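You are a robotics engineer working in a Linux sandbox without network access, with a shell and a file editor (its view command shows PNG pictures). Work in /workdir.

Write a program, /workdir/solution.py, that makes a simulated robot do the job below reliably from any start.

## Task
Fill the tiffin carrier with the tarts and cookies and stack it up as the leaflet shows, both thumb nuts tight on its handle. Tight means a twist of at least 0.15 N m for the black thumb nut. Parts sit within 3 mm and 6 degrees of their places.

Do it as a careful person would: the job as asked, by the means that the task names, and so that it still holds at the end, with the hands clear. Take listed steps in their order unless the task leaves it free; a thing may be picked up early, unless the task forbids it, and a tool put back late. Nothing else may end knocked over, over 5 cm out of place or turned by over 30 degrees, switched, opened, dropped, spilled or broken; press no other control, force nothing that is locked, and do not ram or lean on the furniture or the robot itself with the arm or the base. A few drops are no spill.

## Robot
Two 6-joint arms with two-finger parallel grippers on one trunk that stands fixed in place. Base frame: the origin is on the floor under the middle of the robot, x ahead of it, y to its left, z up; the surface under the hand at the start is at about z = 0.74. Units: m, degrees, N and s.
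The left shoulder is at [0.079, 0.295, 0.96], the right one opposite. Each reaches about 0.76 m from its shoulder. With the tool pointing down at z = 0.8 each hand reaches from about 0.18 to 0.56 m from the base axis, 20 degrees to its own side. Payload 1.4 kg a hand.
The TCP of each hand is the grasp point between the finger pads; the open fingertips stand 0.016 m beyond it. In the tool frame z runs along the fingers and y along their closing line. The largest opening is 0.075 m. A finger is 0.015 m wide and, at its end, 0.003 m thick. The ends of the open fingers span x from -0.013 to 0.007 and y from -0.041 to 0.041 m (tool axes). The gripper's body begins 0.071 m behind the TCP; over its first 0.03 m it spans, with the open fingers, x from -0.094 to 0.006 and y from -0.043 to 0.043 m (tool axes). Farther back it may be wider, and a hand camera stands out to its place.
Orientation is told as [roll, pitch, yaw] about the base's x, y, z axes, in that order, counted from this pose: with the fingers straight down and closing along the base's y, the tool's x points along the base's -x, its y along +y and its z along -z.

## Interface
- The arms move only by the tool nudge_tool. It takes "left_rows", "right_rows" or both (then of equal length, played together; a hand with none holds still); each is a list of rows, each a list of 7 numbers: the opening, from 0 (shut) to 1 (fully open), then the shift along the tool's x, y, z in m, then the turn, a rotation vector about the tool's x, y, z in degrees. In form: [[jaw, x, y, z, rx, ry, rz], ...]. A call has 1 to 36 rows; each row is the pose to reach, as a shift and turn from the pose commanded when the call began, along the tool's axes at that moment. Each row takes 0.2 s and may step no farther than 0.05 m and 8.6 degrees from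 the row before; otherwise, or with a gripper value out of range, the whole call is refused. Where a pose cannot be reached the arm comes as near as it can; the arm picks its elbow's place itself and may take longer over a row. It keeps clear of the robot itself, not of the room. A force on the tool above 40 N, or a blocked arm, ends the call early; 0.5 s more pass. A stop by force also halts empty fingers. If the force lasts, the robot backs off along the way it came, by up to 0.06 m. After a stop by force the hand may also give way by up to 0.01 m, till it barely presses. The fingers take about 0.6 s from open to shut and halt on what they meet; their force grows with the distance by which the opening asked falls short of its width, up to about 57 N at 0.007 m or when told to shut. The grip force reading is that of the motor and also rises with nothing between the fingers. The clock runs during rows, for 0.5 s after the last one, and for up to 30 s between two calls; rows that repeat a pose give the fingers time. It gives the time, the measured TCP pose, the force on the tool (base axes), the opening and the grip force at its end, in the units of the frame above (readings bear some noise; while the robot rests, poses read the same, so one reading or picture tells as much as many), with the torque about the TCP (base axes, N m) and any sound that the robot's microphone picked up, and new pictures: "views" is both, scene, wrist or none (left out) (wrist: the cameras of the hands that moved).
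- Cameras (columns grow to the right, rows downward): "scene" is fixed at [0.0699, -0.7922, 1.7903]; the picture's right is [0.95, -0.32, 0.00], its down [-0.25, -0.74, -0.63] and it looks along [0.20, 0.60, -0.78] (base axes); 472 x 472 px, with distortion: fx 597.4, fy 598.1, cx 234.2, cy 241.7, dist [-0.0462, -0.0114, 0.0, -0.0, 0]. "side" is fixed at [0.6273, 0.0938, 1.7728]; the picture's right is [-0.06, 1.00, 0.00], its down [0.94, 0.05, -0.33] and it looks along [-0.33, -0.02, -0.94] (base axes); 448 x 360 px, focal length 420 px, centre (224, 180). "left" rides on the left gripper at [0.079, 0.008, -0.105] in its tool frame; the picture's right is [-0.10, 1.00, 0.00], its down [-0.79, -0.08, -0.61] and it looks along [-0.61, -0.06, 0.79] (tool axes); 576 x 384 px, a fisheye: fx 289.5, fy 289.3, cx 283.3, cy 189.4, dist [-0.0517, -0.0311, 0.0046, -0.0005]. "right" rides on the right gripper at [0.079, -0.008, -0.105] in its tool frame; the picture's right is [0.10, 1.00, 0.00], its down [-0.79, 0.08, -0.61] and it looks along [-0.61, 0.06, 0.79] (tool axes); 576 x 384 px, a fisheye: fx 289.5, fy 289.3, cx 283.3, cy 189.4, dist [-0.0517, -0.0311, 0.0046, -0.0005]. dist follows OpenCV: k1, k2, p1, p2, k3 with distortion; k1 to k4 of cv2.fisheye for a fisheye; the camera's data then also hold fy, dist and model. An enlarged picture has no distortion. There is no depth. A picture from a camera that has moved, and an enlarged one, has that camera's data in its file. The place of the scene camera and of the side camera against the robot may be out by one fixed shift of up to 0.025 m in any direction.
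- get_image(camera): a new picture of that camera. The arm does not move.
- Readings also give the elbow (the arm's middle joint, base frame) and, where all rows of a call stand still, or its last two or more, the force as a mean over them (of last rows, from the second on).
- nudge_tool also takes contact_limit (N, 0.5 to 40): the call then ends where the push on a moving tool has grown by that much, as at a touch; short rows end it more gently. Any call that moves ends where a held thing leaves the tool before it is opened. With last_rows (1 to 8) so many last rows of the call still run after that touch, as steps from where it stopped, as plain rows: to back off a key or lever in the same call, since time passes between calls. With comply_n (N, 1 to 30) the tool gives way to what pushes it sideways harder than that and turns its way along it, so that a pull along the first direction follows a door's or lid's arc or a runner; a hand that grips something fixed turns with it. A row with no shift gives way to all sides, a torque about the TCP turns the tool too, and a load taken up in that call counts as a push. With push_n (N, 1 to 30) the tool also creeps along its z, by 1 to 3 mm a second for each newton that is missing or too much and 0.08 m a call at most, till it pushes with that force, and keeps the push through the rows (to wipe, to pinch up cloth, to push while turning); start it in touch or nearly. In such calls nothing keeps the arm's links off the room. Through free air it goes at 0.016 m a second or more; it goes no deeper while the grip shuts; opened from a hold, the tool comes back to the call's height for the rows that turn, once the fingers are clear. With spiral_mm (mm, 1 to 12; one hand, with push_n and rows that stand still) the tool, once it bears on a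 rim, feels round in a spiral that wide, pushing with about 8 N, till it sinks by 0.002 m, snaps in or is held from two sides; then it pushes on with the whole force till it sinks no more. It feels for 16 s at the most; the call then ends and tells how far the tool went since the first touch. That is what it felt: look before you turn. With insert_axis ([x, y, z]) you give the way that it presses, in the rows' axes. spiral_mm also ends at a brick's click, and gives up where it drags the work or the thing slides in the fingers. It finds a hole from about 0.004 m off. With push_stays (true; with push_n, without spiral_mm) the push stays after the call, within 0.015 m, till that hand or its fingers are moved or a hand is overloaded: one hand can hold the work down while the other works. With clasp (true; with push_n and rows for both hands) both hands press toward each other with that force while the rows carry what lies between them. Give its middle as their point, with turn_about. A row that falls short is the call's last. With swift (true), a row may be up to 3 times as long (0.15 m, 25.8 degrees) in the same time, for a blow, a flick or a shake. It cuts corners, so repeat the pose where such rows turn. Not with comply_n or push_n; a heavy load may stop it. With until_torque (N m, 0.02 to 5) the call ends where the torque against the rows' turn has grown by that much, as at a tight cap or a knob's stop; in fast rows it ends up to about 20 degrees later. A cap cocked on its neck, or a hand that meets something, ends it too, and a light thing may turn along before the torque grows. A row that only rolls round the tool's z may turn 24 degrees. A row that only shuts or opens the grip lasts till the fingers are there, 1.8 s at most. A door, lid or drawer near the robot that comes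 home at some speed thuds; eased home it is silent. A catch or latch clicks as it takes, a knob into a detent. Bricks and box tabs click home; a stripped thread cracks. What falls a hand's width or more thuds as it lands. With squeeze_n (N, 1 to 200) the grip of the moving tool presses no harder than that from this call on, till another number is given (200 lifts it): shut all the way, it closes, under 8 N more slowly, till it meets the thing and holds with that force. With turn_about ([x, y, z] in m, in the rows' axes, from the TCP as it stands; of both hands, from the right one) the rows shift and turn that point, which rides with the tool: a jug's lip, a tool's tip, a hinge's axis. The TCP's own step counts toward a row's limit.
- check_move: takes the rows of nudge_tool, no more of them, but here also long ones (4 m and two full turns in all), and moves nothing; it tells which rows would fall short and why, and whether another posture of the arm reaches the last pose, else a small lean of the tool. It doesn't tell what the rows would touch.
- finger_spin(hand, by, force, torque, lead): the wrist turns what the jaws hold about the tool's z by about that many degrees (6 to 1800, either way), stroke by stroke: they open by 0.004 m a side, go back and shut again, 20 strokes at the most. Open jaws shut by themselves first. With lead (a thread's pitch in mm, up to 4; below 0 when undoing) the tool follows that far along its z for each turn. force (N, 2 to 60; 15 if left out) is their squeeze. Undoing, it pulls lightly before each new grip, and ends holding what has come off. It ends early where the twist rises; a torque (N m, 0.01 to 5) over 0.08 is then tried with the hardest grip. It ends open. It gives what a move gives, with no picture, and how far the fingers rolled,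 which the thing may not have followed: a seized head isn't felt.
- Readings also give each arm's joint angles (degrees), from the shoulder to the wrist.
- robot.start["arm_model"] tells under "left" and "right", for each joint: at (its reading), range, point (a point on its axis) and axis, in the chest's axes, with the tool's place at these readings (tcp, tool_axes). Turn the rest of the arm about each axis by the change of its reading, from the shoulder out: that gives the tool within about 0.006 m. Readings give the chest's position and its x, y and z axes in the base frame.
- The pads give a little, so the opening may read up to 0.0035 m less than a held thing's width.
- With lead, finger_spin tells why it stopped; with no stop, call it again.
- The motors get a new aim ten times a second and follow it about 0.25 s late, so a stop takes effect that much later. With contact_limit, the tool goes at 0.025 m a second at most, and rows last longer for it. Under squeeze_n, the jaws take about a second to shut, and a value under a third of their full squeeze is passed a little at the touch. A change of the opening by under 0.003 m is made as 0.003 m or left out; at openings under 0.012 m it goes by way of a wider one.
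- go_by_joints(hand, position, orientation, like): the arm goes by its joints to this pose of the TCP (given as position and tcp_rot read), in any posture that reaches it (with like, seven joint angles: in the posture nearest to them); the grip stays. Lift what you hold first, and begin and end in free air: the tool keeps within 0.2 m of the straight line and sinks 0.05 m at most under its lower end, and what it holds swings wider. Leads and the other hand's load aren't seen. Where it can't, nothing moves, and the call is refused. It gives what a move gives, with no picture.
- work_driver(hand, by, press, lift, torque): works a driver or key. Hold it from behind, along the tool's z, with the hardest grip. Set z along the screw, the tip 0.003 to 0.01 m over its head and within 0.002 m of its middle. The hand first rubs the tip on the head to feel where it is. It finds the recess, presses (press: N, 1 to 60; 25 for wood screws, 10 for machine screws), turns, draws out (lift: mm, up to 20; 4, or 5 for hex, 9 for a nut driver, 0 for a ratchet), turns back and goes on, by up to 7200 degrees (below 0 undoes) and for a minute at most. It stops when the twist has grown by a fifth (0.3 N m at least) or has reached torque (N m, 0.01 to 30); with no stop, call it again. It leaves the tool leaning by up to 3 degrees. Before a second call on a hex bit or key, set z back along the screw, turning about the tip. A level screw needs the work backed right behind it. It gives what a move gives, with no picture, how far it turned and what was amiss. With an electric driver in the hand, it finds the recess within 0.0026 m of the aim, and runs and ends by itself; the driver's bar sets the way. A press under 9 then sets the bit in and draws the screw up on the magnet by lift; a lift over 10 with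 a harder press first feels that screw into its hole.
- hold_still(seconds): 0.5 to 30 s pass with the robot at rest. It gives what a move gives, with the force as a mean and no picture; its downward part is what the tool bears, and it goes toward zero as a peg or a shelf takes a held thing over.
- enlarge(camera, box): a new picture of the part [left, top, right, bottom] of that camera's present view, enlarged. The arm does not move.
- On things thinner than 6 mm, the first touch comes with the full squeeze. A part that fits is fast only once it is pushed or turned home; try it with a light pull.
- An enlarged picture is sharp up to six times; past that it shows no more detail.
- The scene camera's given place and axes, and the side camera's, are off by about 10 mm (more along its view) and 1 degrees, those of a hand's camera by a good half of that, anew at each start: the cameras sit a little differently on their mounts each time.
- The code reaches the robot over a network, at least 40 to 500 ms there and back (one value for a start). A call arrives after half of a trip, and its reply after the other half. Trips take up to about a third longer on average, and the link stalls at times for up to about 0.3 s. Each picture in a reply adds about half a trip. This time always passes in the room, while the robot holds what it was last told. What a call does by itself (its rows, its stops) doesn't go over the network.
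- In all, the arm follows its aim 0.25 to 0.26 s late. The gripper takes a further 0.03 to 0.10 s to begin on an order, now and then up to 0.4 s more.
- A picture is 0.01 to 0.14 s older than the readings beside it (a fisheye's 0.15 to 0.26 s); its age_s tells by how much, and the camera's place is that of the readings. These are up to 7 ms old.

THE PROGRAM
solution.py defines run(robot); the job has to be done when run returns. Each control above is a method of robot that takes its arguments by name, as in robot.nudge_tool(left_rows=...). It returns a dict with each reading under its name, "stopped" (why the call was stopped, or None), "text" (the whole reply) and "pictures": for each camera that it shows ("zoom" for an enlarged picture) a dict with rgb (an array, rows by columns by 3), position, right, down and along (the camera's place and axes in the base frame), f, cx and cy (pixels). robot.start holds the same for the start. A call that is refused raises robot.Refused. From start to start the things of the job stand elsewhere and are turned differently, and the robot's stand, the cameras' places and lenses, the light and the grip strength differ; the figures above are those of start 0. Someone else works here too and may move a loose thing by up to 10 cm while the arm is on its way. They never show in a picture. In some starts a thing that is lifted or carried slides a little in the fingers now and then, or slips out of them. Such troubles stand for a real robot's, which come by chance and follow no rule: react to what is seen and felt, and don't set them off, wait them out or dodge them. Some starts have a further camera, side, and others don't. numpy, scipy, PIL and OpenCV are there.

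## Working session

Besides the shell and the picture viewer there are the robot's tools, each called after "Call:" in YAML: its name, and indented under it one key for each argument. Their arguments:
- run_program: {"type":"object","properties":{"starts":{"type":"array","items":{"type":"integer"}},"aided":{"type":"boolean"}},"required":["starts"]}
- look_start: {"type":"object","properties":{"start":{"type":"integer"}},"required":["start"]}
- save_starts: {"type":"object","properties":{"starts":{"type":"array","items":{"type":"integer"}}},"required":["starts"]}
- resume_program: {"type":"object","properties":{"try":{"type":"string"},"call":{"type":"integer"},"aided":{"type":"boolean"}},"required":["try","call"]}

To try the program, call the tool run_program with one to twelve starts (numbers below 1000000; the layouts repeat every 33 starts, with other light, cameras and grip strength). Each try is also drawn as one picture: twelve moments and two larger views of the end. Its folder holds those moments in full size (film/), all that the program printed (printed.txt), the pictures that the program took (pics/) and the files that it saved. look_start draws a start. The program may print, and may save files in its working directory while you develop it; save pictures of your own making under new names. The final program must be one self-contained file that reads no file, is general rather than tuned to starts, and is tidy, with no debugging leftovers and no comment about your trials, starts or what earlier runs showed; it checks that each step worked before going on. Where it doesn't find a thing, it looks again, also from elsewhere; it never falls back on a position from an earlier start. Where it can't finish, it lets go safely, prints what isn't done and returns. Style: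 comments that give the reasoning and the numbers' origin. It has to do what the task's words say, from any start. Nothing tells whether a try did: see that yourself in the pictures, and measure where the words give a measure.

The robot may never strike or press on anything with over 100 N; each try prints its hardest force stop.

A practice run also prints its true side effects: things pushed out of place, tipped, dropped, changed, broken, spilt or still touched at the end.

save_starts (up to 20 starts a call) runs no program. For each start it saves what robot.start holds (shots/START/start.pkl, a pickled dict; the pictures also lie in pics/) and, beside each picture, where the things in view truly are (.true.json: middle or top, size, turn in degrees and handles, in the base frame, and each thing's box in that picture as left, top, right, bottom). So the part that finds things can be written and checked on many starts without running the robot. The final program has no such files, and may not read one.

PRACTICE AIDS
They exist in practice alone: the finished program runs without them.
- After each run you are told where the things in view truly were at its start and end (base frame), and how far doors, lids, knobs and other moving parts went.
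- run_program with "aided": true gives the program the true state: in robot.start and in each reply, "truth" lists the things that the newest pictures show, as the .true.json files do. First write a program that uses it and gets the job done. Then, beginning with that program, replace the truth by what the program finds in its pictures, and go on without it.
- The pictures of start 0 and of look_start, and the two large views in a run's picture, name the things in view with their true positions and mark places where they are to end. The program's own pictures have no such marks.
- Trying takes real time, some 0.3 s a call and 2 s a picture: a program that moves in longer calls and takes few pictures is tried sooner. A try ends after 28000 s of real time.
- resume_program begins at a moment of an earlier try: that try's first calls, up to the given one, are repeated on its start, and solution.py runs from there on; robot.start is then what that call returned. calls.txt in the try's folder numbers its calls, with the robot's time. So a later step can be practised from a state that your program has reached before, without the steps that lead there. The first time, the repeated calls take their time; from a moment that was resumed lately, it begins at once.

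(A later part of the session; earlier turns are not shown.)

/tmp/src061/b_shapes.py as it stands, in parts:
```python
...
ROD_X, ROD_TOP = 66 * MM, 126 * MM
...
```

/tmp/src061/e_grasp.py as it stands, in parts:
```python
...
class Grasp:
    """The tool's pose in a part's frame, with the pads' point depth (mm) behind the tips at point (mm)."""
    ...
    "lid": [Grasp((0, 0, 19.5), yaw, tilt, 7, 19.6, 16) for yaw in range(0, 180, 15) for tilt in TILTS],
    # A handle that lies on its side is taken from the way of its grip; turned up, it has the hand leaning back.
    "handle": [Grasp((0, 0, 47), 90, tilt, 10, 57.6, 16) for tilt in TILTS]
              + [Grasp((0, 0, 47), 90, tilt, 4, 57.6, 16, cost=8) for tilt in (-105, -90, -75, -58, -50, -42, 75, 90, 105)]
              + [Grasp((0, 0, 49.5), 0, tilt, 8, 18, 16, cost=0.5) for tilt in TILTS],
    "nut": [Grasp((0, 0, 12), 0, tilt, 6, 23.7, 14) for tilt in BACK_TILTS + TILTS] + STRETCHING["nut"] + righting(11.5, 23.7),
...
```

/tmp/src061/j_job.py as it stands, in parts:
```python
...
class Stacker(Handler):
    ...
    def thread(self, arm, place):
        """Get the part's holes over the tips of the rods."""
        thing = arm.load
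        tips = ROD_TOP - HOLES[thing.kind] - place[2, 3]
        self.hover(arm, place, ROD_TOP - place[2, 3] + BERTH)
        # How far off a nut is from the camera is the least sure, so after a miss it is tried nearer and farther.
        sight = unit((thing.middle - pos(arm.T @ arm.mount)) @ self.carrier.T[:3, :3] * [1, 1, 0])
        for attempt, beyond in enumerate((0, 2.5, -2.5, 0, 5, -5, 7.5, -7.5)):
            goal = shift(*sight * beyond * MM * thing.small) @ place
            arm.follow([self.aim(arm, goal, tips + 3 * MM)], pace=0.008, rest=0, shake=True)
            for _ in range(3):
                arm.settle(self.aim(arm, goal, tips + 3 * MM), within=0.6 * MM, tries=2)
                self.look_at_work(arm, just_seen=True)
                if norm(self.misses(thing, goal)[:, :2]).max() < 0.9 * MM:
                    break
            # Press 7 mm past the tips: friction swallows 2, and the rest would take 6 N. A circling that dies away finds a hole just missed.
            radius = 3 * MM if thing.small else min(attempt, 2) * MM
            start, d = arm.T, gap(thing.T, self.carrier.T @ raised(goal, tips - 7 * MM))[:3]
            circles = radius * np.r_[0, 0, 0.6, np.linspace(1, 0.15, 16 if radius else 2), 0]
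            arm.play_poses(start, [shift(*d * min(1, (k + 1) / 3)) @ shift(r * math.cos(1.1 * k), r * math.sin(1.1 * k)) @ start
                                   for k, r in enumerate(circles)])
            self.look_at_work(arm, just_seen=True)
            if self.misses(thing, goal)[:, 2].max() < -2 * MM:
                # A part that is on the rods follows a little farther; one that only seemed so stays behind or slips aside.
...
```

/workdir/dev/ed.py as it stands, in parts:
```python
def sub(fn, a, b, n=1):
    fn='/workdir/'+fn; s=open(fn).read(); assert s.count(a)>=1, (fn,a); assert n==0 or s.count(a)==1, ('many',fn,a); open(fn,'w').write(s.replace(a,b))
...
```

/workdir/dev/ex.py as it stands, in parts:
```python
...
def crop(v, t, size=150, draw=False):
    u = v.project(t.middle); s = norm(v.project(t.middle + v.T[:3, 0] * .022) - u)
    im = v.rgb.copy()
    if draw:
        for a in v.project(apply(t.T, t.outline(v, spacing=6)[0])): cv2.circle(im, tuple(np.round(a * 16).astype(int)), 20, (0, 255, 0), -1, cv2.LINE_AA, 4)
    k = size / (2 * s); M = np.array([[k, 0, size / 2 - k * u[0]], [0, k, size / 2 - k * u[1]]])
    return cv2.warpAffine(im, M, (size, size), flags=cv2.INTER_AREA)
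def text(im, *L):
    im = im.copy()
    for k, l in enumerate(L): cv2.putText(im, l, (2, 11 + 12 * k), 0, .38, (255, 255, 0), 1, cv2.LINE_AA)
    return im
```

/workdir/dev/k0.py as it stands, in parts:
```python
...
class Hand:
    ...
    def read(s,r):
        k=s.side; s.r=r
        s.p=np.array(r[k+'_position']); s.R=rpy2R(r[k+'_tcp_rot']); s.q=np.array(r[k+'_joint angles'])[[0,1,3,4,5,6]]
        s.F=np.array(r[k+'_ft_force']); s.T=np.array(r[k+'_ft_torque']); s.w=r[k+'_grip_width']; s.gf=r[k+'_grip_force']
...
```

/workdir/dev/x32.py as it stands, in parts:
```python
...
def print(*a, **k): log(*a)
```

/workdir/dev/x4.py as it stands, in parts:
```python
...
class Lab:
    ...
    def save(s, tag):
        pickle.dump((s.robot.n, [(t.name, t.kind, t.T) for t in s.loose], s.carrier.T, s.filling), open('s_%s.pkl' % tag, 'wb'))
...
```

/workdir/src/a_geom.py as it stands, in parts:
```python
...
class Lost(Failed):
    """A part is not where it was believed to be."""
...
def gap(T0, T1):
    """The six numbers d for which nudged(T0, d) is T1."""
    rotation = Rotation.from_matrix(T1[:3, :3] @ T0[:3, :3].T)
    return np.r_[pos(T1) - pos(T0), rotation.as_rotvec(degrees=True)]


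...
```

View /workdir/runs/061_start272/film.png

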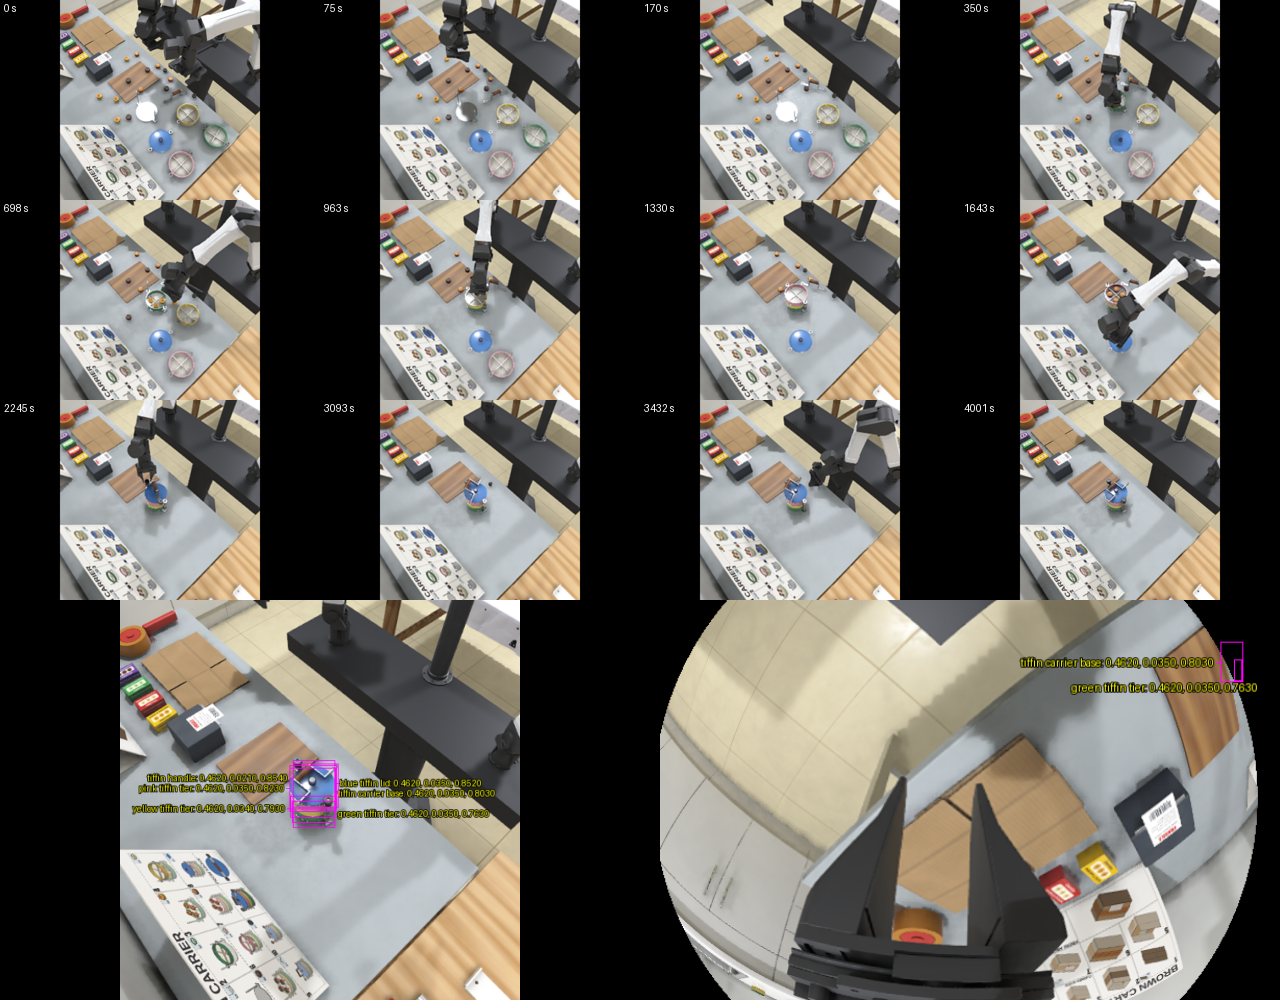

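```bash
cd /workdir; cat src/k_nuts.py
```

```text
# ---------------------------------------------------------------------------------------------
# The nuts. Each hand turns the nut on its own side, in strokes about the rod with the fingers
# tilted, so that the hand passes over the handle and stays in its own half.
# ---------------------------------------------------------------------------------------------
NUT_OPENING = 32 * MM
NUT_SEAT = shift(ROD_X, 0, LEVELS["nut"])
STROKE_STEP = 7.5
PITCH = 1 * MM  # as measured: six turns take a nut from the top of the thread to its seat
# Twists as read (N m). A free nut reads 0.05, for the joints' friction, give or take 0.025. A light grip of 12 N
# slips at 0.15, before the carrier would turn along. Tight is the task's 0.15 beyond free, and as much again to be safe.
LIGHT, HARD, SNUG, TIGHT = 12, 45, 0.125, 0.31


def stroke_table():
    """For each tilt, the tool's poses round a nut, clockwise, and which of them clear the handle and the other hand."""
    shape = stack_on(stack_on(SHAPES["base"], "lid", shift(z=LEVELS["lid"])), "handle", shift(z=LEVELS["handle"]))
    balls, hand, table = shape.balls[norm(shape.balls[:, :2] - [ROD_X, 0]) > 13 * MM], Gripper.at(NUT_OPENING), {}
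    for tilt in (35, 42, 50, 60):
        poses = np.array([Grasp((0, 0, 12), yaw, tilt, 6.5, 0, 0).T for yaw in np.arange(360, 0, -STROKE_STEP)])
        table[tilt] = poses, np.array([hand.clearance(T, balls) > 3 * MM and apply(T, hand.corners)[:, 0].min() > 6 * MM
                                       for T in NUT_SEAT @ poses])
    return table


STROKES = stroke_table()


def own_end(arm, T):
    """The carrier's pose T, turned by half if need be, so that this arm's rod is on its x axis."""
    return T if (T[1, 0] > 0) == (arm.side == "left") else T @ turn(z=180)


def best_stroke(arm, T):
    """The tool's poses, in the nut's frame, along the best stroke on a carrier at T; and its length in degrees."""
    best = 0, []
    for tilt, (poses, clear) in STROKES.items():
        world = own_end(arm, T) @ NUT_SEAT @ poses
        run = []
        for pose, ok in zip(poses, clear & (np.minimum(arm.margin(world), arm.margin(raised(world, 0.025))) > 6)):
            run = run + [pose] if ok else []
            # Past 100 degrees a stroke gains little, and a steep hand sees and feels better than a flat one.
            worth = min(STROKE_STEP * (len(run) - 1), 100) * (1 - tilt / 100)
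            if worth > best[0]:
                best = worth, run
    return best[1]


class Fastener(Stacker):
    def __init__(self, robot):
        super().__init__(robot)
        self.nuts = {}  # for each arm, the height of its nut on the rod
        self.seated = self.tight = False

    def awkwardness(self, T):
        """How hard the work is on a base at T: it grows with the reach of the farther arm, and as the nuts' strokes get short."""
        reach = max(norm((pos(T) - arm.kin.waist)[:2]) for arm in self.arms)
        stroke = STROKE_STEP * (min(len(best_stroke(arm, T)) for arm in self.arms) - 1)
        return (max(reach - 0.47, 0) / 0.03) ** 2 + (max(80 - stroke, 0) / 10) ** 2

    def move_to_seat(self, ignored=()):
        """The move of the base that makes up best for its trouble, were the ignored things not there."""
        base, loose = self.carrier, self.loose
        self.loose = [t for t in loose if t not in ignored]
        takes, best = self.takes(base, base.T), Move(self.awkwardness(base.T) - 4)
        for cost, place in self.free_places(base, {90 + d: (d / 15) ** 2 for d in span(30, 5)}, 12):
            move = self.best_move(base, takes, place @ SYMMETRIES["base"], HOVER)
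            move.cost = self.awkwardness(place) + 0.4 * (move.cost + cost)
            best = min(best, move, key=lambda m: m.cost)
        self.loose = loose
        return best

    def seat_base(self):
        """Far off, the hands would work flat and at full stretch, and they can't turn a nut that lies behind the handle.

        So such a base is first set nearer and crosswise. If the handle lies there, that is moved out of the way.
        """
        handle = self.choose("handle")
        move, better = self.move_to_seat(), self.move_to_seat([handle])
        if better.arm and better.cost < move.cost - 3:
            self.loose.append(self.carrier.at(better.end))
            aside = self.move_aside(handle, self.takes(handle, handle.T))
            self.loose.pop()
            if aside.cost < 15:
                self.set_aside(handle, aside)
                move = self.move_to_seat()
        if move.arm:
            self.set_aside(self.carrier, move)
            if not self.look_at_part(move.arm, self.carrier):
                raise Lost("the base is not where it was set down")
        self.seated = True

    def nut_of(self, arm):
        return Thing("nut", "nut", own_end(arm, self.carrier.T) @ shift(ROD_X, 0, self.nuts[arm]))

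    def things(self, but=None):
        return super().things(but) + [self.nut_of(arm) for arm in self.nuts]

    def start_nut(self):
        """Slip a nut over a free rod, down to where the thread begins."""
        seats = {arm: inv(self.carrier.T) @ own_end(arm, self.carrier.T) @ NUT_SEAT for arm in self.arms if arm not in self.nuts}
        arm, place = self.fetch("nut", list(seats.values()), ROD_TOP - LEVELS["nut"] + BERTH)
        owner, thing = min(seats, key=lambda a: norm(pos(seats[a]) - pos(place))), arm.load
        self.thread(arm, place)
        self.let_go(arm)
        self.loose.remove(thing)
        self.nuts[owner] = ROD_TOP - 8 * MM  # it slides on so far
        if not self.look_at_nut(arm, owner) or self.nuts[owner] > ROD_TOP - 3 * MM:
            del self.nuts[owner]
            raise Lost("the nut did not stay on its rod")

    def look_at_nut(self, arm, owner):
        """Measure how high the owner's nut is on its rod, and tell whether it is there at all."""
        view = self.look_at_carrier(arm, self.nut_of(owner))
        nut = self.nut_of(owner)
        seen = refit(nut, view, [0.4, 0.4, 3, 0.3, 0.3, 0.3], grid([0], [0], span(8 * MM, 0.5 * MM), [0], [0], [0]), [self.carrier])
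        self.nuts[owner] = (inv(self.carrier.T) @ nut.T)[2, 3]
        return seen

    def stroke_poses(self, arm, most):
        """The middle part, most degrees long at the most, of the best stroke on this arm's nut."""
        run = best_stroke(arm, self.carrier.T)
        if len(run) < 3:
            raise Failed("the %s hand cannot turn its nut" % arm.side)
        count = min(len(run), 1 + round(most / STROKE_STEP))
        return [self.nut_of(arm).T @ T for T in run[(len(run) - count) // 2:][:count]]

    def straddle(self, arm, most, part):
        """Set the open fingers about the arm's nut, this part of the way along a stroke, and give the stroke."""
        def entry():
            poses = self.stroke_poses(arm, most)
            return poses[int(part * len(poses))]

        d = gap(arm.T, entry())
        if norm(d[:3]) > 8 * MM or norm(d[3:]) > 12:
            self.route(arm, raised(entry(), 25 * MM), NUT_OPENING)
            self.look_at_nut(arm, arm)
            arm.follow([entry()], pace=0.008, rest=0, shake=True)
        if not self.look_at_nut(arm, arm):
            raise Failed("the nut is not to be seen on its rod")
        arm.follow([entry()], pace=0.008, rest=0, shake=True)
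        arm.settle(entry(), within=0.8 * MM, tries=2)
        return self.stroke_poses(arm, most)

    @staticmethod
    def twist(arm):
        return arm.reply[arm.side + "_ft_torque"][2]

    def run_down(self):
        """Spin the nuts down with a light grip till they are snug.

        One nut seated well ahead of the other would tip the lid up at the other rod, so the higher one goes next.
        A hand waits halfway along its stroke; at the end nearer the robot it would be in the other arm's way.
        """
        last_turns = dict.fromkeys(self.arms, 0.0)  # made where the seat seems less than a turn away
        for _ in range(60):
            arm = max((arm for arm in self.arms if last_turns[arm] < 2), key=self.nuts.get, default=None)
            if not arm:
                return
            poses = self.straddle(arm, 100, 0.5)
            half = len(poses) // 2
            turns, free_turns = STROKE_STEP * (len(poses) - 1) / 360, (self.nuts[arm] - LEVELS["nut"]) / PITCH - 0.8
            for _ in range(np.clip(int(free_turns / turns), 1, 4)):
                arm.play_poses(poses[half], poses[half - 1::-1])
                arm.opening = 0
                arm.play_poses(poses[0], poses + poses[-1:] * 2, squeeze_n=LIGHT)
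                if free_turns < 0:
                    last_turns[arm] += 2 if self.twist(arm) > SNUG else turns
                arm.opening = NUT_OPENING
                arm.play_poses(poses[-1], poses[:half - 1:-1])
                self.nuts[arm] -= turns * PITCH
        raise Failed("the nuts do not go down their threads")

    def hold_nut(self, arm):
        """Take hold of the arm's nut at the beginning of a short stroke, and give the stroke."""
        poses = self.straddle(arm, 55, 0)
        arm.grip(0, squeeze_n=LIGHT)
        if abs(arm.width - 22.5 * MM) > 3 * MM:
            raise Failed("the %s hand did not close on its nut" % arm.side)
        return poses

    def wrench(self, arm, poses):
        """Turn the held nut step by step along the stroke, let go of it, and tell whether it came tight."""
        arm.grip(0, squeeze_n=HARD)
        for k in range(1, len(poses)):
            arm.play_poses(poses[k - 1], [poses[k]] * 3)
            tight = self.twist(arm) > TIGHT
            if tight:
                break
        arm.play_poses(poses[k], [poses[k - 1]] * 2)  # the wrist is wound up by more than this step
        arm.opening = NUT_OPENING
        arm.play_poses(poses[k - 1], poses[k - 1:k] * 2 + poses[k - 1::-1])
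        return tight

    def tighten(self):
        """Tighten each nut while the other hand holds the carrier by the other; then try the first one again."""
        strokes = {arm: self.hold_nut(arm) for arm in self.arms}
        for arm in (*self.arms, self.arms[0]):
            for _ in range(8):
                tight = self.wrench(arm, strokes[arm])
                strokes[arm] = self.hold_nut(arm)
                if tight:
                    break
            else:
                raise Failed("the %s nut does not come tight" % arm.side)
        for arm in self.arms:
            arm.grip(NUT_OPENING)
            arm.follow([raised(arm.T, 25 * MM)], pace=0.01)

    def fasten(self):
        for arm in self.arms:
            self.park(arm)
        self.run_down()
        self.tighten()
        self.tight = True
```

```bash
cd /workdir; python - <<'E'
from PIL import Image, ImageDraw
import glob
ds=sorted(glob.glob('runs/061_start*'))
W=Image.new('RGB',(4*330,3*330))
for k,d in enumerate(ds):
    im=Image.open(sorted(glob.glob(d+'/film/*'))[-1]); w,h=im.size
    c=im.crop((int(w*.28),int(h*.33),int(w*.72),int(h*.33)+int(w*.44))).resize((330,330),Image.LANCZOS)
    ImageDraw.Draw(c).text((4,4),d[-3:],fill='red'); W.paste(c,(k%4*330,k//4*330))
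W.save('/tmp/ends.png'); print(im.size)
E
ls runs/061_start272/pics | wc -l; ls runs/061_start272/pics | tail -3; awk '{print $1,$2,$4}' runs/061_start272/calls.txt | awk 'NR>700' | awk '{if($3=="get_image"&&p!="g"&&$1-l>20)print; if($3=="get_image"){l=$1}}' | head -20; cat dev/v.py
```

```text
(640, 400)
1296
997_zoom.png
998_zoom.json
998_zoom.png
1196 2461.1 get_image
1278 2669.3 get_image
import sys, cv2, numpy as np
run=sys.argv[1]; ids=sys.argv[2].split(','); nc=int(sys.argv[3]) if len(sys.argv)>3 else 3; sc=float(sys.argv[4]) if len(sys.argv)>4 else 1
ims=[cv2.imread('/workdir/runs/%s/o_%04d.jpg'%(run,int(i))) for i in ids]
ims=[cv2.resize(i,None,fx=sc,fy=sc,interpolation=cv2.INTER_AREA) for i in ims]
h=max(i.shape[0] for i in ims); w=max(i.shape[1] for i in ims); nr=-(-len(ims)//nc)
W=np.zeros((nr*h,nc*w,3),np.uint8)
for k,i in enumerate(ims): W[k//nc*h:k//nc*h+i.shape[0],k%nc*w:k%nc*w+i.shape[1]]=i
cv2.imwrite('/tmp/a.png',W); print(W.shape)
```

View /tmp/ends.png

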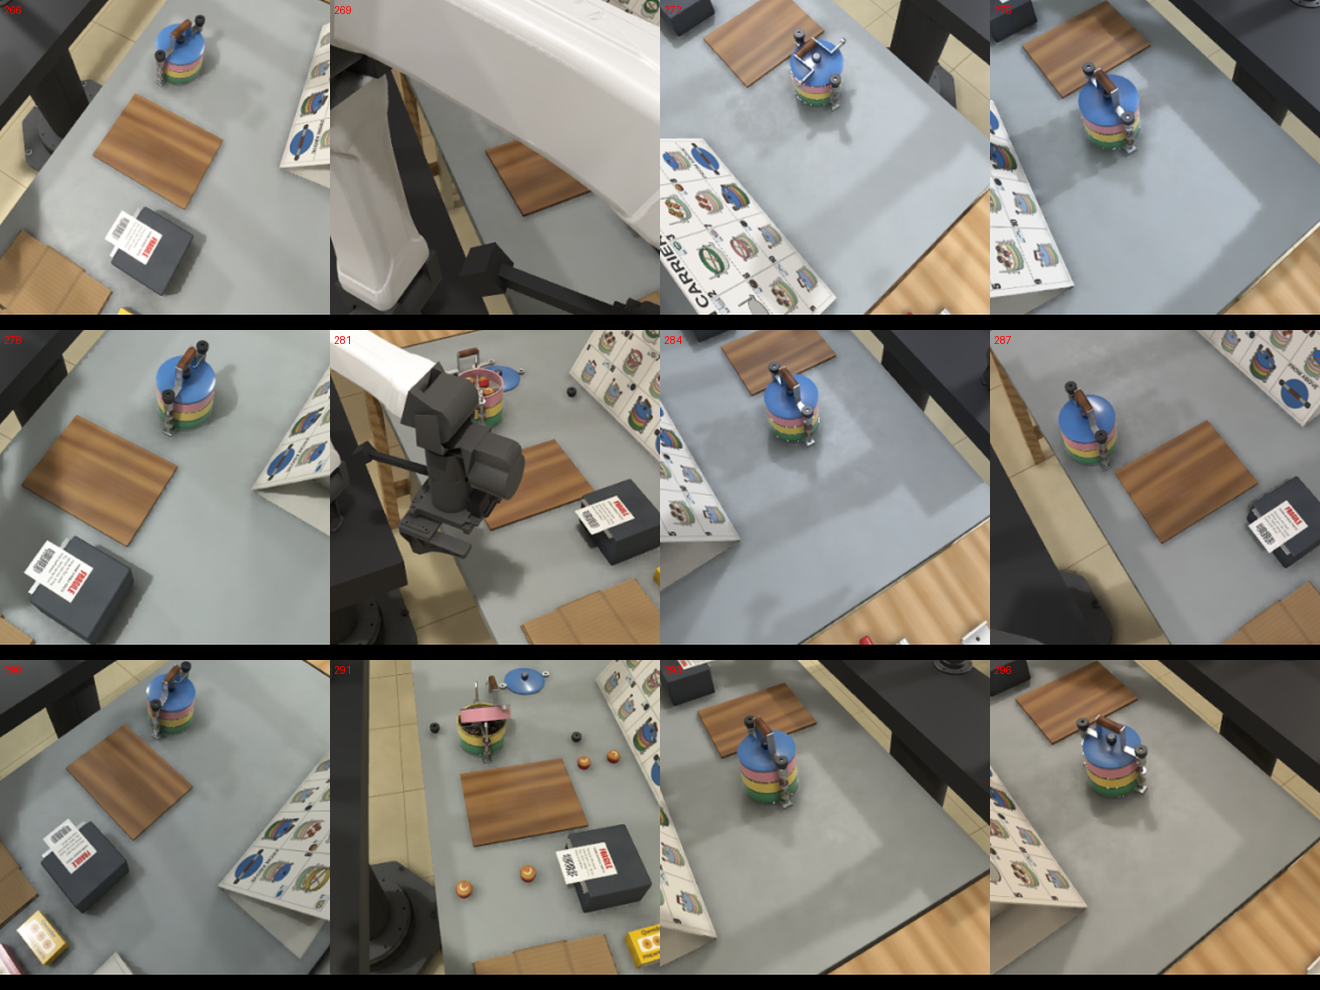

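```bash
cd /workdir; cat > /tmp/m.py <<'E'
import sys,glob,os
from PIL import Image, ImageDraw
d='runs/061_start'+sys.argv[1]; t0,t1,n=float(sys.argv[2]),float(sys.argv[3]),int(sys.argv[4])
C=[l.split() for l in open(d+'/calls.txt')]; P=[c for c in C if c[3] in('enlarge','get_image')]
F=sorted((f for f in glob.glob(d+'/pics/*.png') if not os.path.basename(f).startswith('000')),key=lambda f:int(os.path.basename(f).split('_')[0]))
print(len(P),len(F),F[:2])
S=[(c,f) for c,f in zip(P,F) if t0<=float(c[1])<=t1]; print(len(S)); S=S[::max(1,round(len(S)/n))][:n]
W=Image.new('RGB',(6*220,-(-len(S)//6)*220))
for k,(c,f) in enumerate(S):
    im=Image.open(f).convert('RGB'); im.thumbnail((220,220)); ImageDraw.Draw(im).text((3,3),'%s %ss'%(c[0],c[1]),fill='red'); W.paste(im,(k%6*220,k//6*220))
W.save('/tmp/a.png')
E
python /tmp/m.py 272 1780 2460 36
```

```text
644 644 ['runs/061_start272/pics/007_left.png', 'runs/061_start272/pics/012_left.png']
105
```

View /tmp/a.png

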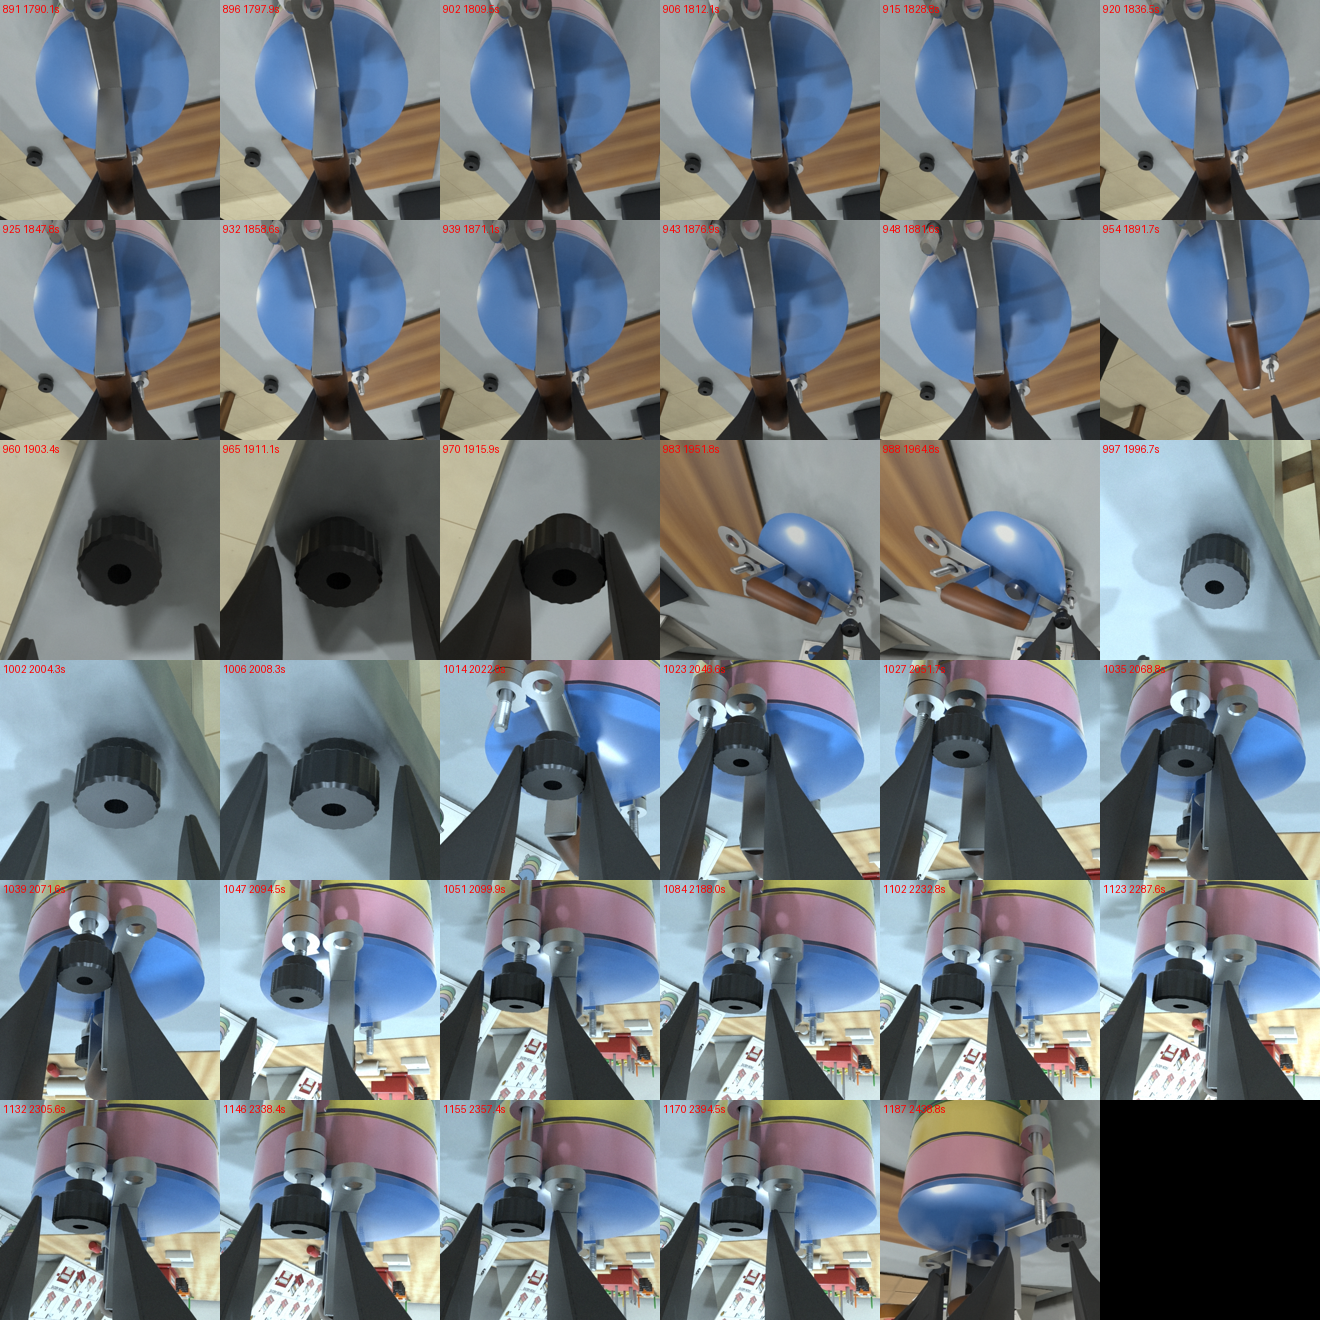

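```bash
cd /workdir; python /tmp/m.py 272 1660 1792 24; sed -n 1,25p dev/replay.py | cut -c1-200; sed -n 1,40p dev/hook0.py | cut -c1-200
```

```text
644 644 ['runs/061_start272/pics/007_left.png', 'runs/061_start272/pics/012_left.png']
37
# Replays a recorded run offline: usage exec(...) after setting SRC; then job = resume(run, n)
import pickle, sys, os, re, glob, json, time, types, numpy as np, cv2
src = ''.join(open(f).read() for f in sorted(glob.glob(SRC + '/*.py')))
exec(compile(src, 'src', 'exec'))
exec(compile(open('/workdir/dev/hook0.py').read(), 'hook0', 'exec'))
_mod = types.ModuleType('sol'); sys.modules['sol'] = _mod
for _k, _c in list(globals().items()):
    if isinstance(_c, type): setattr(_mod, _k, _c)
def f1(x): return ' '.join('%.1f' % v for v in np.ravel(x))
class Diverged(Exception): pass
class Replay:
    Refused = Diverged
    def __init__(s, run, n):
        d = '/workdir/runs/%s/' % run; s.n = n
        s.kinds = {int(l.split()[0]): l.split()[3] for l in open(d + 'calls.txt') if l[:1].isdigit()}
        fs = sorted([f for f in os.listdir(d + 'pics') if f.endswith('.png') and not f.startswith('000')], key=lambda f: int(f.split('_')[0]))
        s.pics = dict(zip([k for k, v in s.kinds.items() if v in ('enlarge', 'get_image')], [d + 'pics/' + f for f in fs]))
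        s.rep = {}
        for l in open(d + 'calls.log'):
            m = re.match(r'(\d+) (\w+) rows \d+ pos (\[.*?\]) rot (\[.*?\]) F (\[.*?\]) w (\S+) gf (\S+)', l)
            if m: q = m[2]; s.rep[int(m[1])] = {q + '_position': eval(m[3]), q + '_tcp_rot': eval(m[4]), q + '_ft_force': eval(m[5]), q + '_grip_width': float(m[6]) / 1000, q + '_grip_force': float(m[
        for l in open(d + 'log.txt'):
            m = re.match(r'\s+\[(\d+) nudge_tool\].*?(stopped.*)', l)
            if m and int(m[1]) in s.rep: s.rep[int(m[1])]['stopped'] = m[2]
    def step(s, kind):
# ---- development only ----
import pickle, time
np.set_printoptions(suppress=True, linewidth=200, precision=2)
CALLS = open('calls.log', 'w') if 'STARTS' not in globals() and 'Fake' not in globals() and 'src' not in globals() else None
class Spy:
    def __init__(s, robot, start=None, n=0):
        s.robot = robot; s.start = start or robot.start; s.Refused = robot.Refused; s.n = n
    def __getattr__(s, name):
        if name.startswith('__') or name == 'robot': raise AttributeError(name)
        def f(**kw):
            r = getattr(s.robot, name)(**kw); s.n += 1; s.last = r
            if name == 'nudge_tool':
                for q in ('left', 'right'):
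                    if q + '_rows' in kw: CALLS.write('%d %s rows %d pos %s rot %s F %s w %.1f gf %.1f %s\n' % (s.n, q, len(kw[q + '_rows']), r[q + '_position'], r[q + '_tcp_rot'], r[q + '_ft_force'],
            odd = [l for l in r['text'].split('\n') if l and not l.startswith(('t:', 'left_', 'right_', 'chest ', 'left joints allow', 'right joints allow', 'stops so far'))]
            if odd and name not in ('enlarge', 'get_image'): print('  [%d %s] %s' % (s.n, name, ' | '.join(odd)[:400]))
            return r
        return f
SHOTS = []
def overlay(view, things, name, others=True):
    im = view.rgb.copy()
    im[view.blocked > 0] = im[view.blocked > 0] * 0.7 + np.array([0, 0, 60])
    for k, t in enumerate(things):
        X = apply(t.T, t.outline(view, [o for o in things if o is not t and others], spacing=4)[0])
        for a in view.project(X): cv2.circle(im, tuple(np.round(a * 16).astype(int)), 13, [(0, 255, 0), (255, 0, 255), (0, 255, 255)][k % 3], -1, cv2.LINE_AA, 4)
    cv2.putText(im, name, (4, 14), 0, 0.5, (255, 0, 0), 1, cv2.LINE_AA)
    cv2.imwrite('o_%s.jpg' % name, im[..., ::-1], [1, 92])
    return im
def d6(A, B):
    d = gap(A, B); return np.r_[d[:3] * 1000, d[3:]]
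def p6(T): return np.r_[pos(T) * 1000, Rotation.from_matrix(T[:3, :3]).as_euler('xyz', degrees=True)]
def state(a, tag=''):
    r = a.reply; print(tag, 'n', a.robot.n, 'T', p6(a.T @ TOOL_DOWN), 'F', r[a.side + '_ft_force'], 'Tq', r[a.side + '_ft_torque'], 'w', a.width, r[a.side + '_grip_force'])
```

View /tmp/a.png

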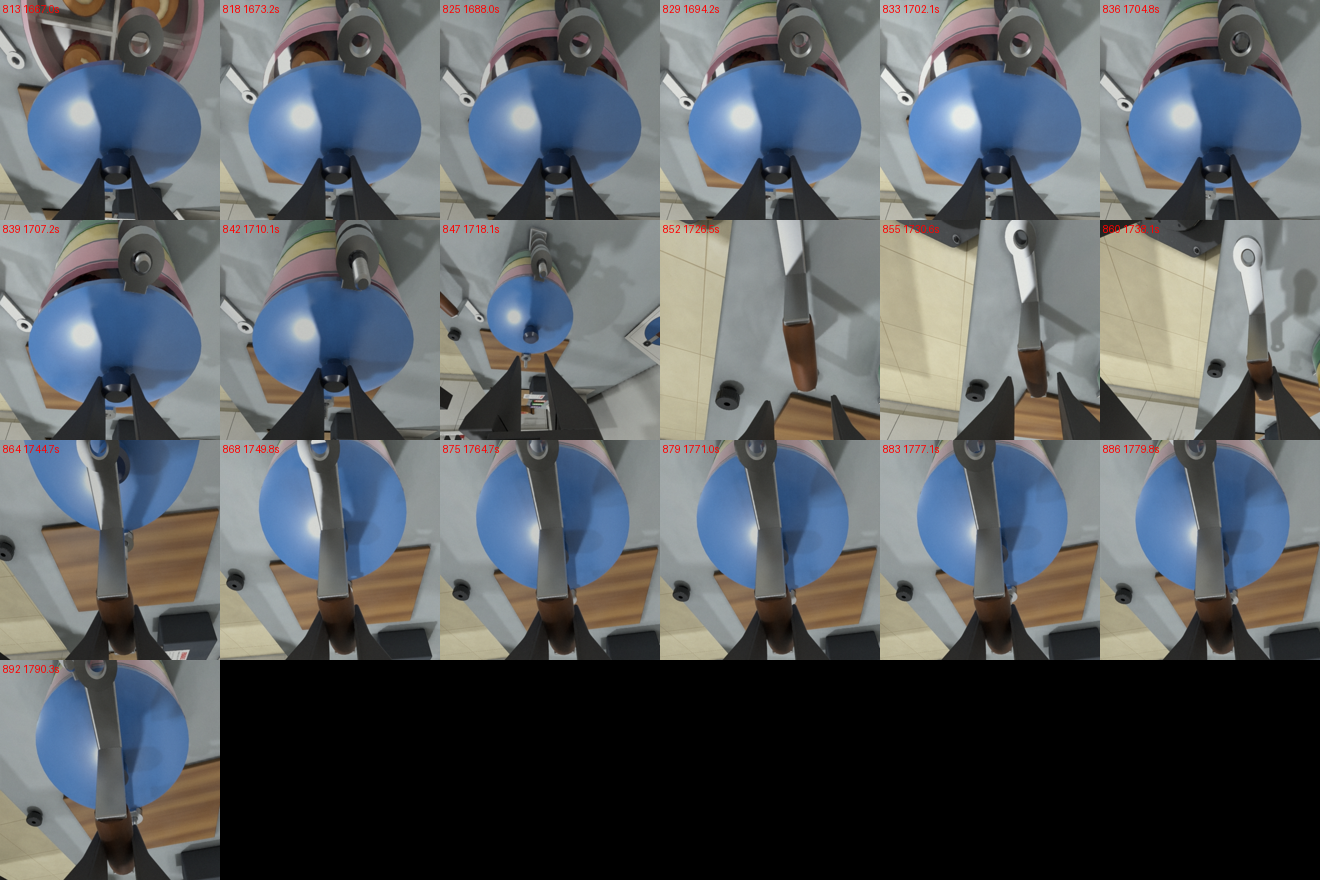

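```bash
cd /workdir; cat > /tmp/hd.py <<'E'
import glob,re,numpy as np
for d in sorted(glob.glob('runs/04[79]_*')+glob.glob('runs/05[5-7]_*')):
    try: L=open(d+'/log.txt').read().split('\n')
    except: continue
    for i,l in enumerate(L):
        m=re.match(r' (\d+) pick handle at .* (\w+) cost (\S+) yaw (\S+) tilt (\S+) -> \S+ \S+ (\S+) lean \d+ yaw (\S+) tilt (\S+)',l)
        if not m or float(m[6])<800: continue
        w=None; ys=[]; end=''
        for k in L[i+1:]:
            g=re.match(r'\s+(\d+) grip (\S+) -> (\S+)',k)
            if g and w is None: w=float(g[3]); n0=int(g[1]); continue
            if g: end='n %d'%(int(g[1])-n0); break
            if ' pick ' in k or 'Setback' in k: end=k[:50]; break
            f=re.match(r'\s+\d+ fit base \S+ d (.*)',k)
            if f and w: ys.append(float(f[1].split()[5]))
        if w and ys: print(d[5:].replace('_start',' '),'w %2.0f'%w,m[2][0],'c',m[3],'y',m[7],'t',m[8],end,'| first %.1f'%ys[0],'rest sum %.1f'%sum(ys[1:]),'max %.1f'%abs(np.cumsum(ys)).max())
E
python /tmp/hd.py | sort -k4,4n | cut -c1-130
```

```text
047 102 w 16 l c 1.1 y -65 t 21 n 25 | first -0.0 rest sum 0.3 max 0.7
047 116 w 16 l c 1.1 y -69 t 26 n 34 | first -0.2 rest sum 0.0 max 0.4
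049 139 w 16 l c 3.0 y -83 t 21 n 32 | first 0.3 rest sum -0.2 max 0.3
055 172 w 16 l c 2.4 y -83 t 20 n 39 | first 0.3 rest sum -0.7 max 0.4
056 166 w 16 r c 1.9 y 84 t 31 Setback with the handle: the handle would not go o | first -0.1 rest sum 5.6 max 12.0
056 166 w 16 r c 2.4 y 85 t 32 n 160 | first -0.3 rest sum -9.9 max 10.2
056 180 w 16 l c 1.3 y -90 t 11 n 37 | first -0.1 rest sum -0.3 max 0.5
056 199 w 16 r c 2.0 y 84 t 31 n 71 | first -0.3 rest sum 0.4 max 2.0
056 205 w 16 l c 3.1 y -83 t 21 n 29 | first 0.3 rest sum -0.3 max 0.4
056 220 w 16 l c 12.1 y -96 t 43 n 33 | first -0.3 rest sum 0.1 max 0.7
057 232 w 16 r c 2.2 y 84 t 36 n 30 | first 0.4 rest sum -0.1 max 0.4
057 238 w 16 l c 3.2 y -82 t 21 n 35 | first -0.2 rest sum 0.1 max 0.2
047 101 w 57 l c 1.1 y -1 t 10 n 26 | first -0.0 rest sum 0.1 max 0.1
047 103 w 57 l c 0.9 y -1 t 20 n 25 | first -0.4 rest sum 0.0 max 0.4
047 104 w 57 l c 1.1 y -22 t 32 n 33 | first -0.2 rest sum 0.3 max 0.2
047 107 w 57 l c 1.5 y -2 t 20 n 26 | first 0.1 rest sum 0.0 max 0.2
047 111 w 57 l c 0.9 y 0 t 32 n 26 | first 0.2 rest sum -0.1 max 0.2
047 122 w 57 l c 0.9 y -1 t 10 n 22 | first 0.0 rest sum -0.1 max 0.2
047 125 w 57 r c 1.5 y 5 t 26 n 36 | first 0.1 rest sum -0.5 max 0.4
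049 138 w 57 l c 1.1 y 4 t 10 n 22 | first 0.0 rest sum 0.0 max 0.1
049 142 w 57 r c 1.0 y 2 t 26 n 20 | first 0.2 rest sum -0.1 max 0.2
049 145 w 57 l c 1.1 y 0 t 10 n 20 | first -0.1 rest sum 0.2 max 0.1
049 146 w 57 r c 1.3 y -1 t 26 n 27 | first 0.1 rest sum 0.2 max 0.3
049 148 w 57 l c 1.6 y -0 t 37 n 25 | first -0.1 rest sum 0.0 max 0.3
049 151 w 57 r c 1.2 y -1 t 20 n 26 | first -0.0 rest sum 0.2 max 0.2
049 152 w 57 l c 1.0 y -3 t 20 n 27 | first 0.3 rest sum 0.0 max 0.3
049 160 w 57 l c 1.0 y -8 t 20 n 21 | first 0.6 rest sum -0.1 max 0.6
049 163 w 57 r c 1.2 y 1 t 26 n 24 | first 0.2 rest sum 0.0 max 0.2
055 174 w 57 l c 1.3 y -1 t 32 n 27 | first -0.0 rest sum -0.1 max 0.1
055 175 w 57 r c 1.0 y -1 t 26 n 27 | first -0.1 rest sum -0.1 max 0.2
055 176 w 57 r c 1.4 y -1 t 10 n 26 | first 0.1 rest sum 0.1 max 0.3
055 180 w 57 r c 1.3 y -16 t 26 n 27 | first 2.8 rest sum -2.8 max 2.8
055 189 w 57 l c 1.1 y -1 t 26 n 29 | first 0.2 rest sum 0.1 max 0.5
055 190 w 57 l c 1.1 y -9 t 21 n 29 | first 0.2 rest sum 0.0 max 0.2
055 194 w 57 r c 1.4 y -0 t 26 n 31 | first -0.1 rest sum 0.0 max 0.2
055 195 w 57 l c 1.0 y 3 t 20 n 28 | first 0.1 rest sum 0.0 max 0.1
055 197 w 57 r c 1.7 y 1 t 32 n 23 | first 0.0 rest sum -0.4 max 0.5
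056 186 w 57 l c 1.3 y -15 t 37 n 65 | first 0.2 rest sum 0.4 max 0.8
056 198 w 57 l c 1.4 y -0 t 26 n 26 | first 0.2 rest sum 0.0 max 0.2
056 203 w 57 l c 1.2 y -0 t 32 n 26 | first 0.6 rest sum 0.0 max 0.6
056 209 w 57 r c 1.4 y -1 t 10 n 23 | first 0.1 rest sum 0.1 max 0.2
056 215 w 57 l c 1.5 y -20 t 26 n 37 | first 0.7 rest sum -0.4 max 0.7
056 230 w 57 r c 1.8 y 15 t 32 n 35 | first 0.1 rest sum 0.1 max 0.2
057 235 w 57 l c 0.9 y 0 t 20 n 21 | first 0.1 rest sum -0.2 max 0.1
057 241 w 57 r c 1.0 y -1 t 26 n 26 | first -0.0 rest sum -0.1 max 0.1
057 244 w 57 l c 1.1 y 0 t 10 n 22 | first 0.0 rest sum 0.1 max 0.1
057 247 w 57 l c 1.1 y 0 t 26 n 28 | first 0.1 rest sum 0.2 max 0.4
057 250 w 57 r c 1.2 y -1 t 25 n 25 | first -0.1 rest sum -0.3 max 0.4
057 256 w 57 l c 1.1 y -10 t 20 n 22 | first 1.3 rest sum 0.2 max 1.5
057 262 w 57 r c 1.2 y -0 t 26 n 33 | first -0.0 rest sum 0.0 max 0.1
```

```bash
cd /workdir; python - <<'E'
exec(open('dev/ed.py').read())
sub('src/e_grasp.py','''    # A handle that lies on its side is taken from the way of its grip; turned up, it has the hand leaning back.
''','''    # A handle that lies on its side is taken from the way of its grip; turned up, it has the hand leaning back.
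    # Held across its grip, it points at the camera and may hide the rods, so it is rather held by its two posts.
''')
sub('src/e_grasp.py',"Grasp((0, 0, 49.5), 0, tilt, 8, 18, 16, cost=0.5)","Grasp((0, 0, 49.5), 0, tilt, 8, 18, 16, cost=6)")
sub('src/j_job.py','''        thing = arm.load
        tips = ROD_TOP''','''        thing, carrier = arm.load, self.carrier.T
        tips = ROD_TOP''')
sub('src/j_job.py','''            # Press 7 mm past the tips:''','''            # With the rods hidden, the fits of the round carrier wander. At 10 degrees the handle would pass beside the rods.
            if thing.kind == "handle" and abs(gap(carrier, self.carrier.T)[5]) > 4.5:
                raise Lost("the rods are not to be seen past the handle")
            # Press 7 mm past the tips:''')
E
./build.sh; grep -n "def gap" -A5 src/a_geom.py; awk '$4=="get_image"{if($1-l>20)print $1,$2; l=$1}' runs/061_start291/calls.txt | tr '\n' ';'; python /tmp/m.py 291 1370 1560 30
```

```text
91:def gap(T0, T1):
92-    """The six numbers d for which nudged(T0, d) is T1."""
93-    rotation = Rotation.from_matrix(T1[:3, :3] @ T0[:3, :3].T)
94-    return np.r_[pos(T1) - pos(T0), rotation.as_rotvec(degrees=True)]
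95-
96-
102 261.8;432 1003.3;713 1612.9;368 368 ['runs/061_start291/pics/007_left.png', 'runs/061_start291/pics/012_left.png']
38
```

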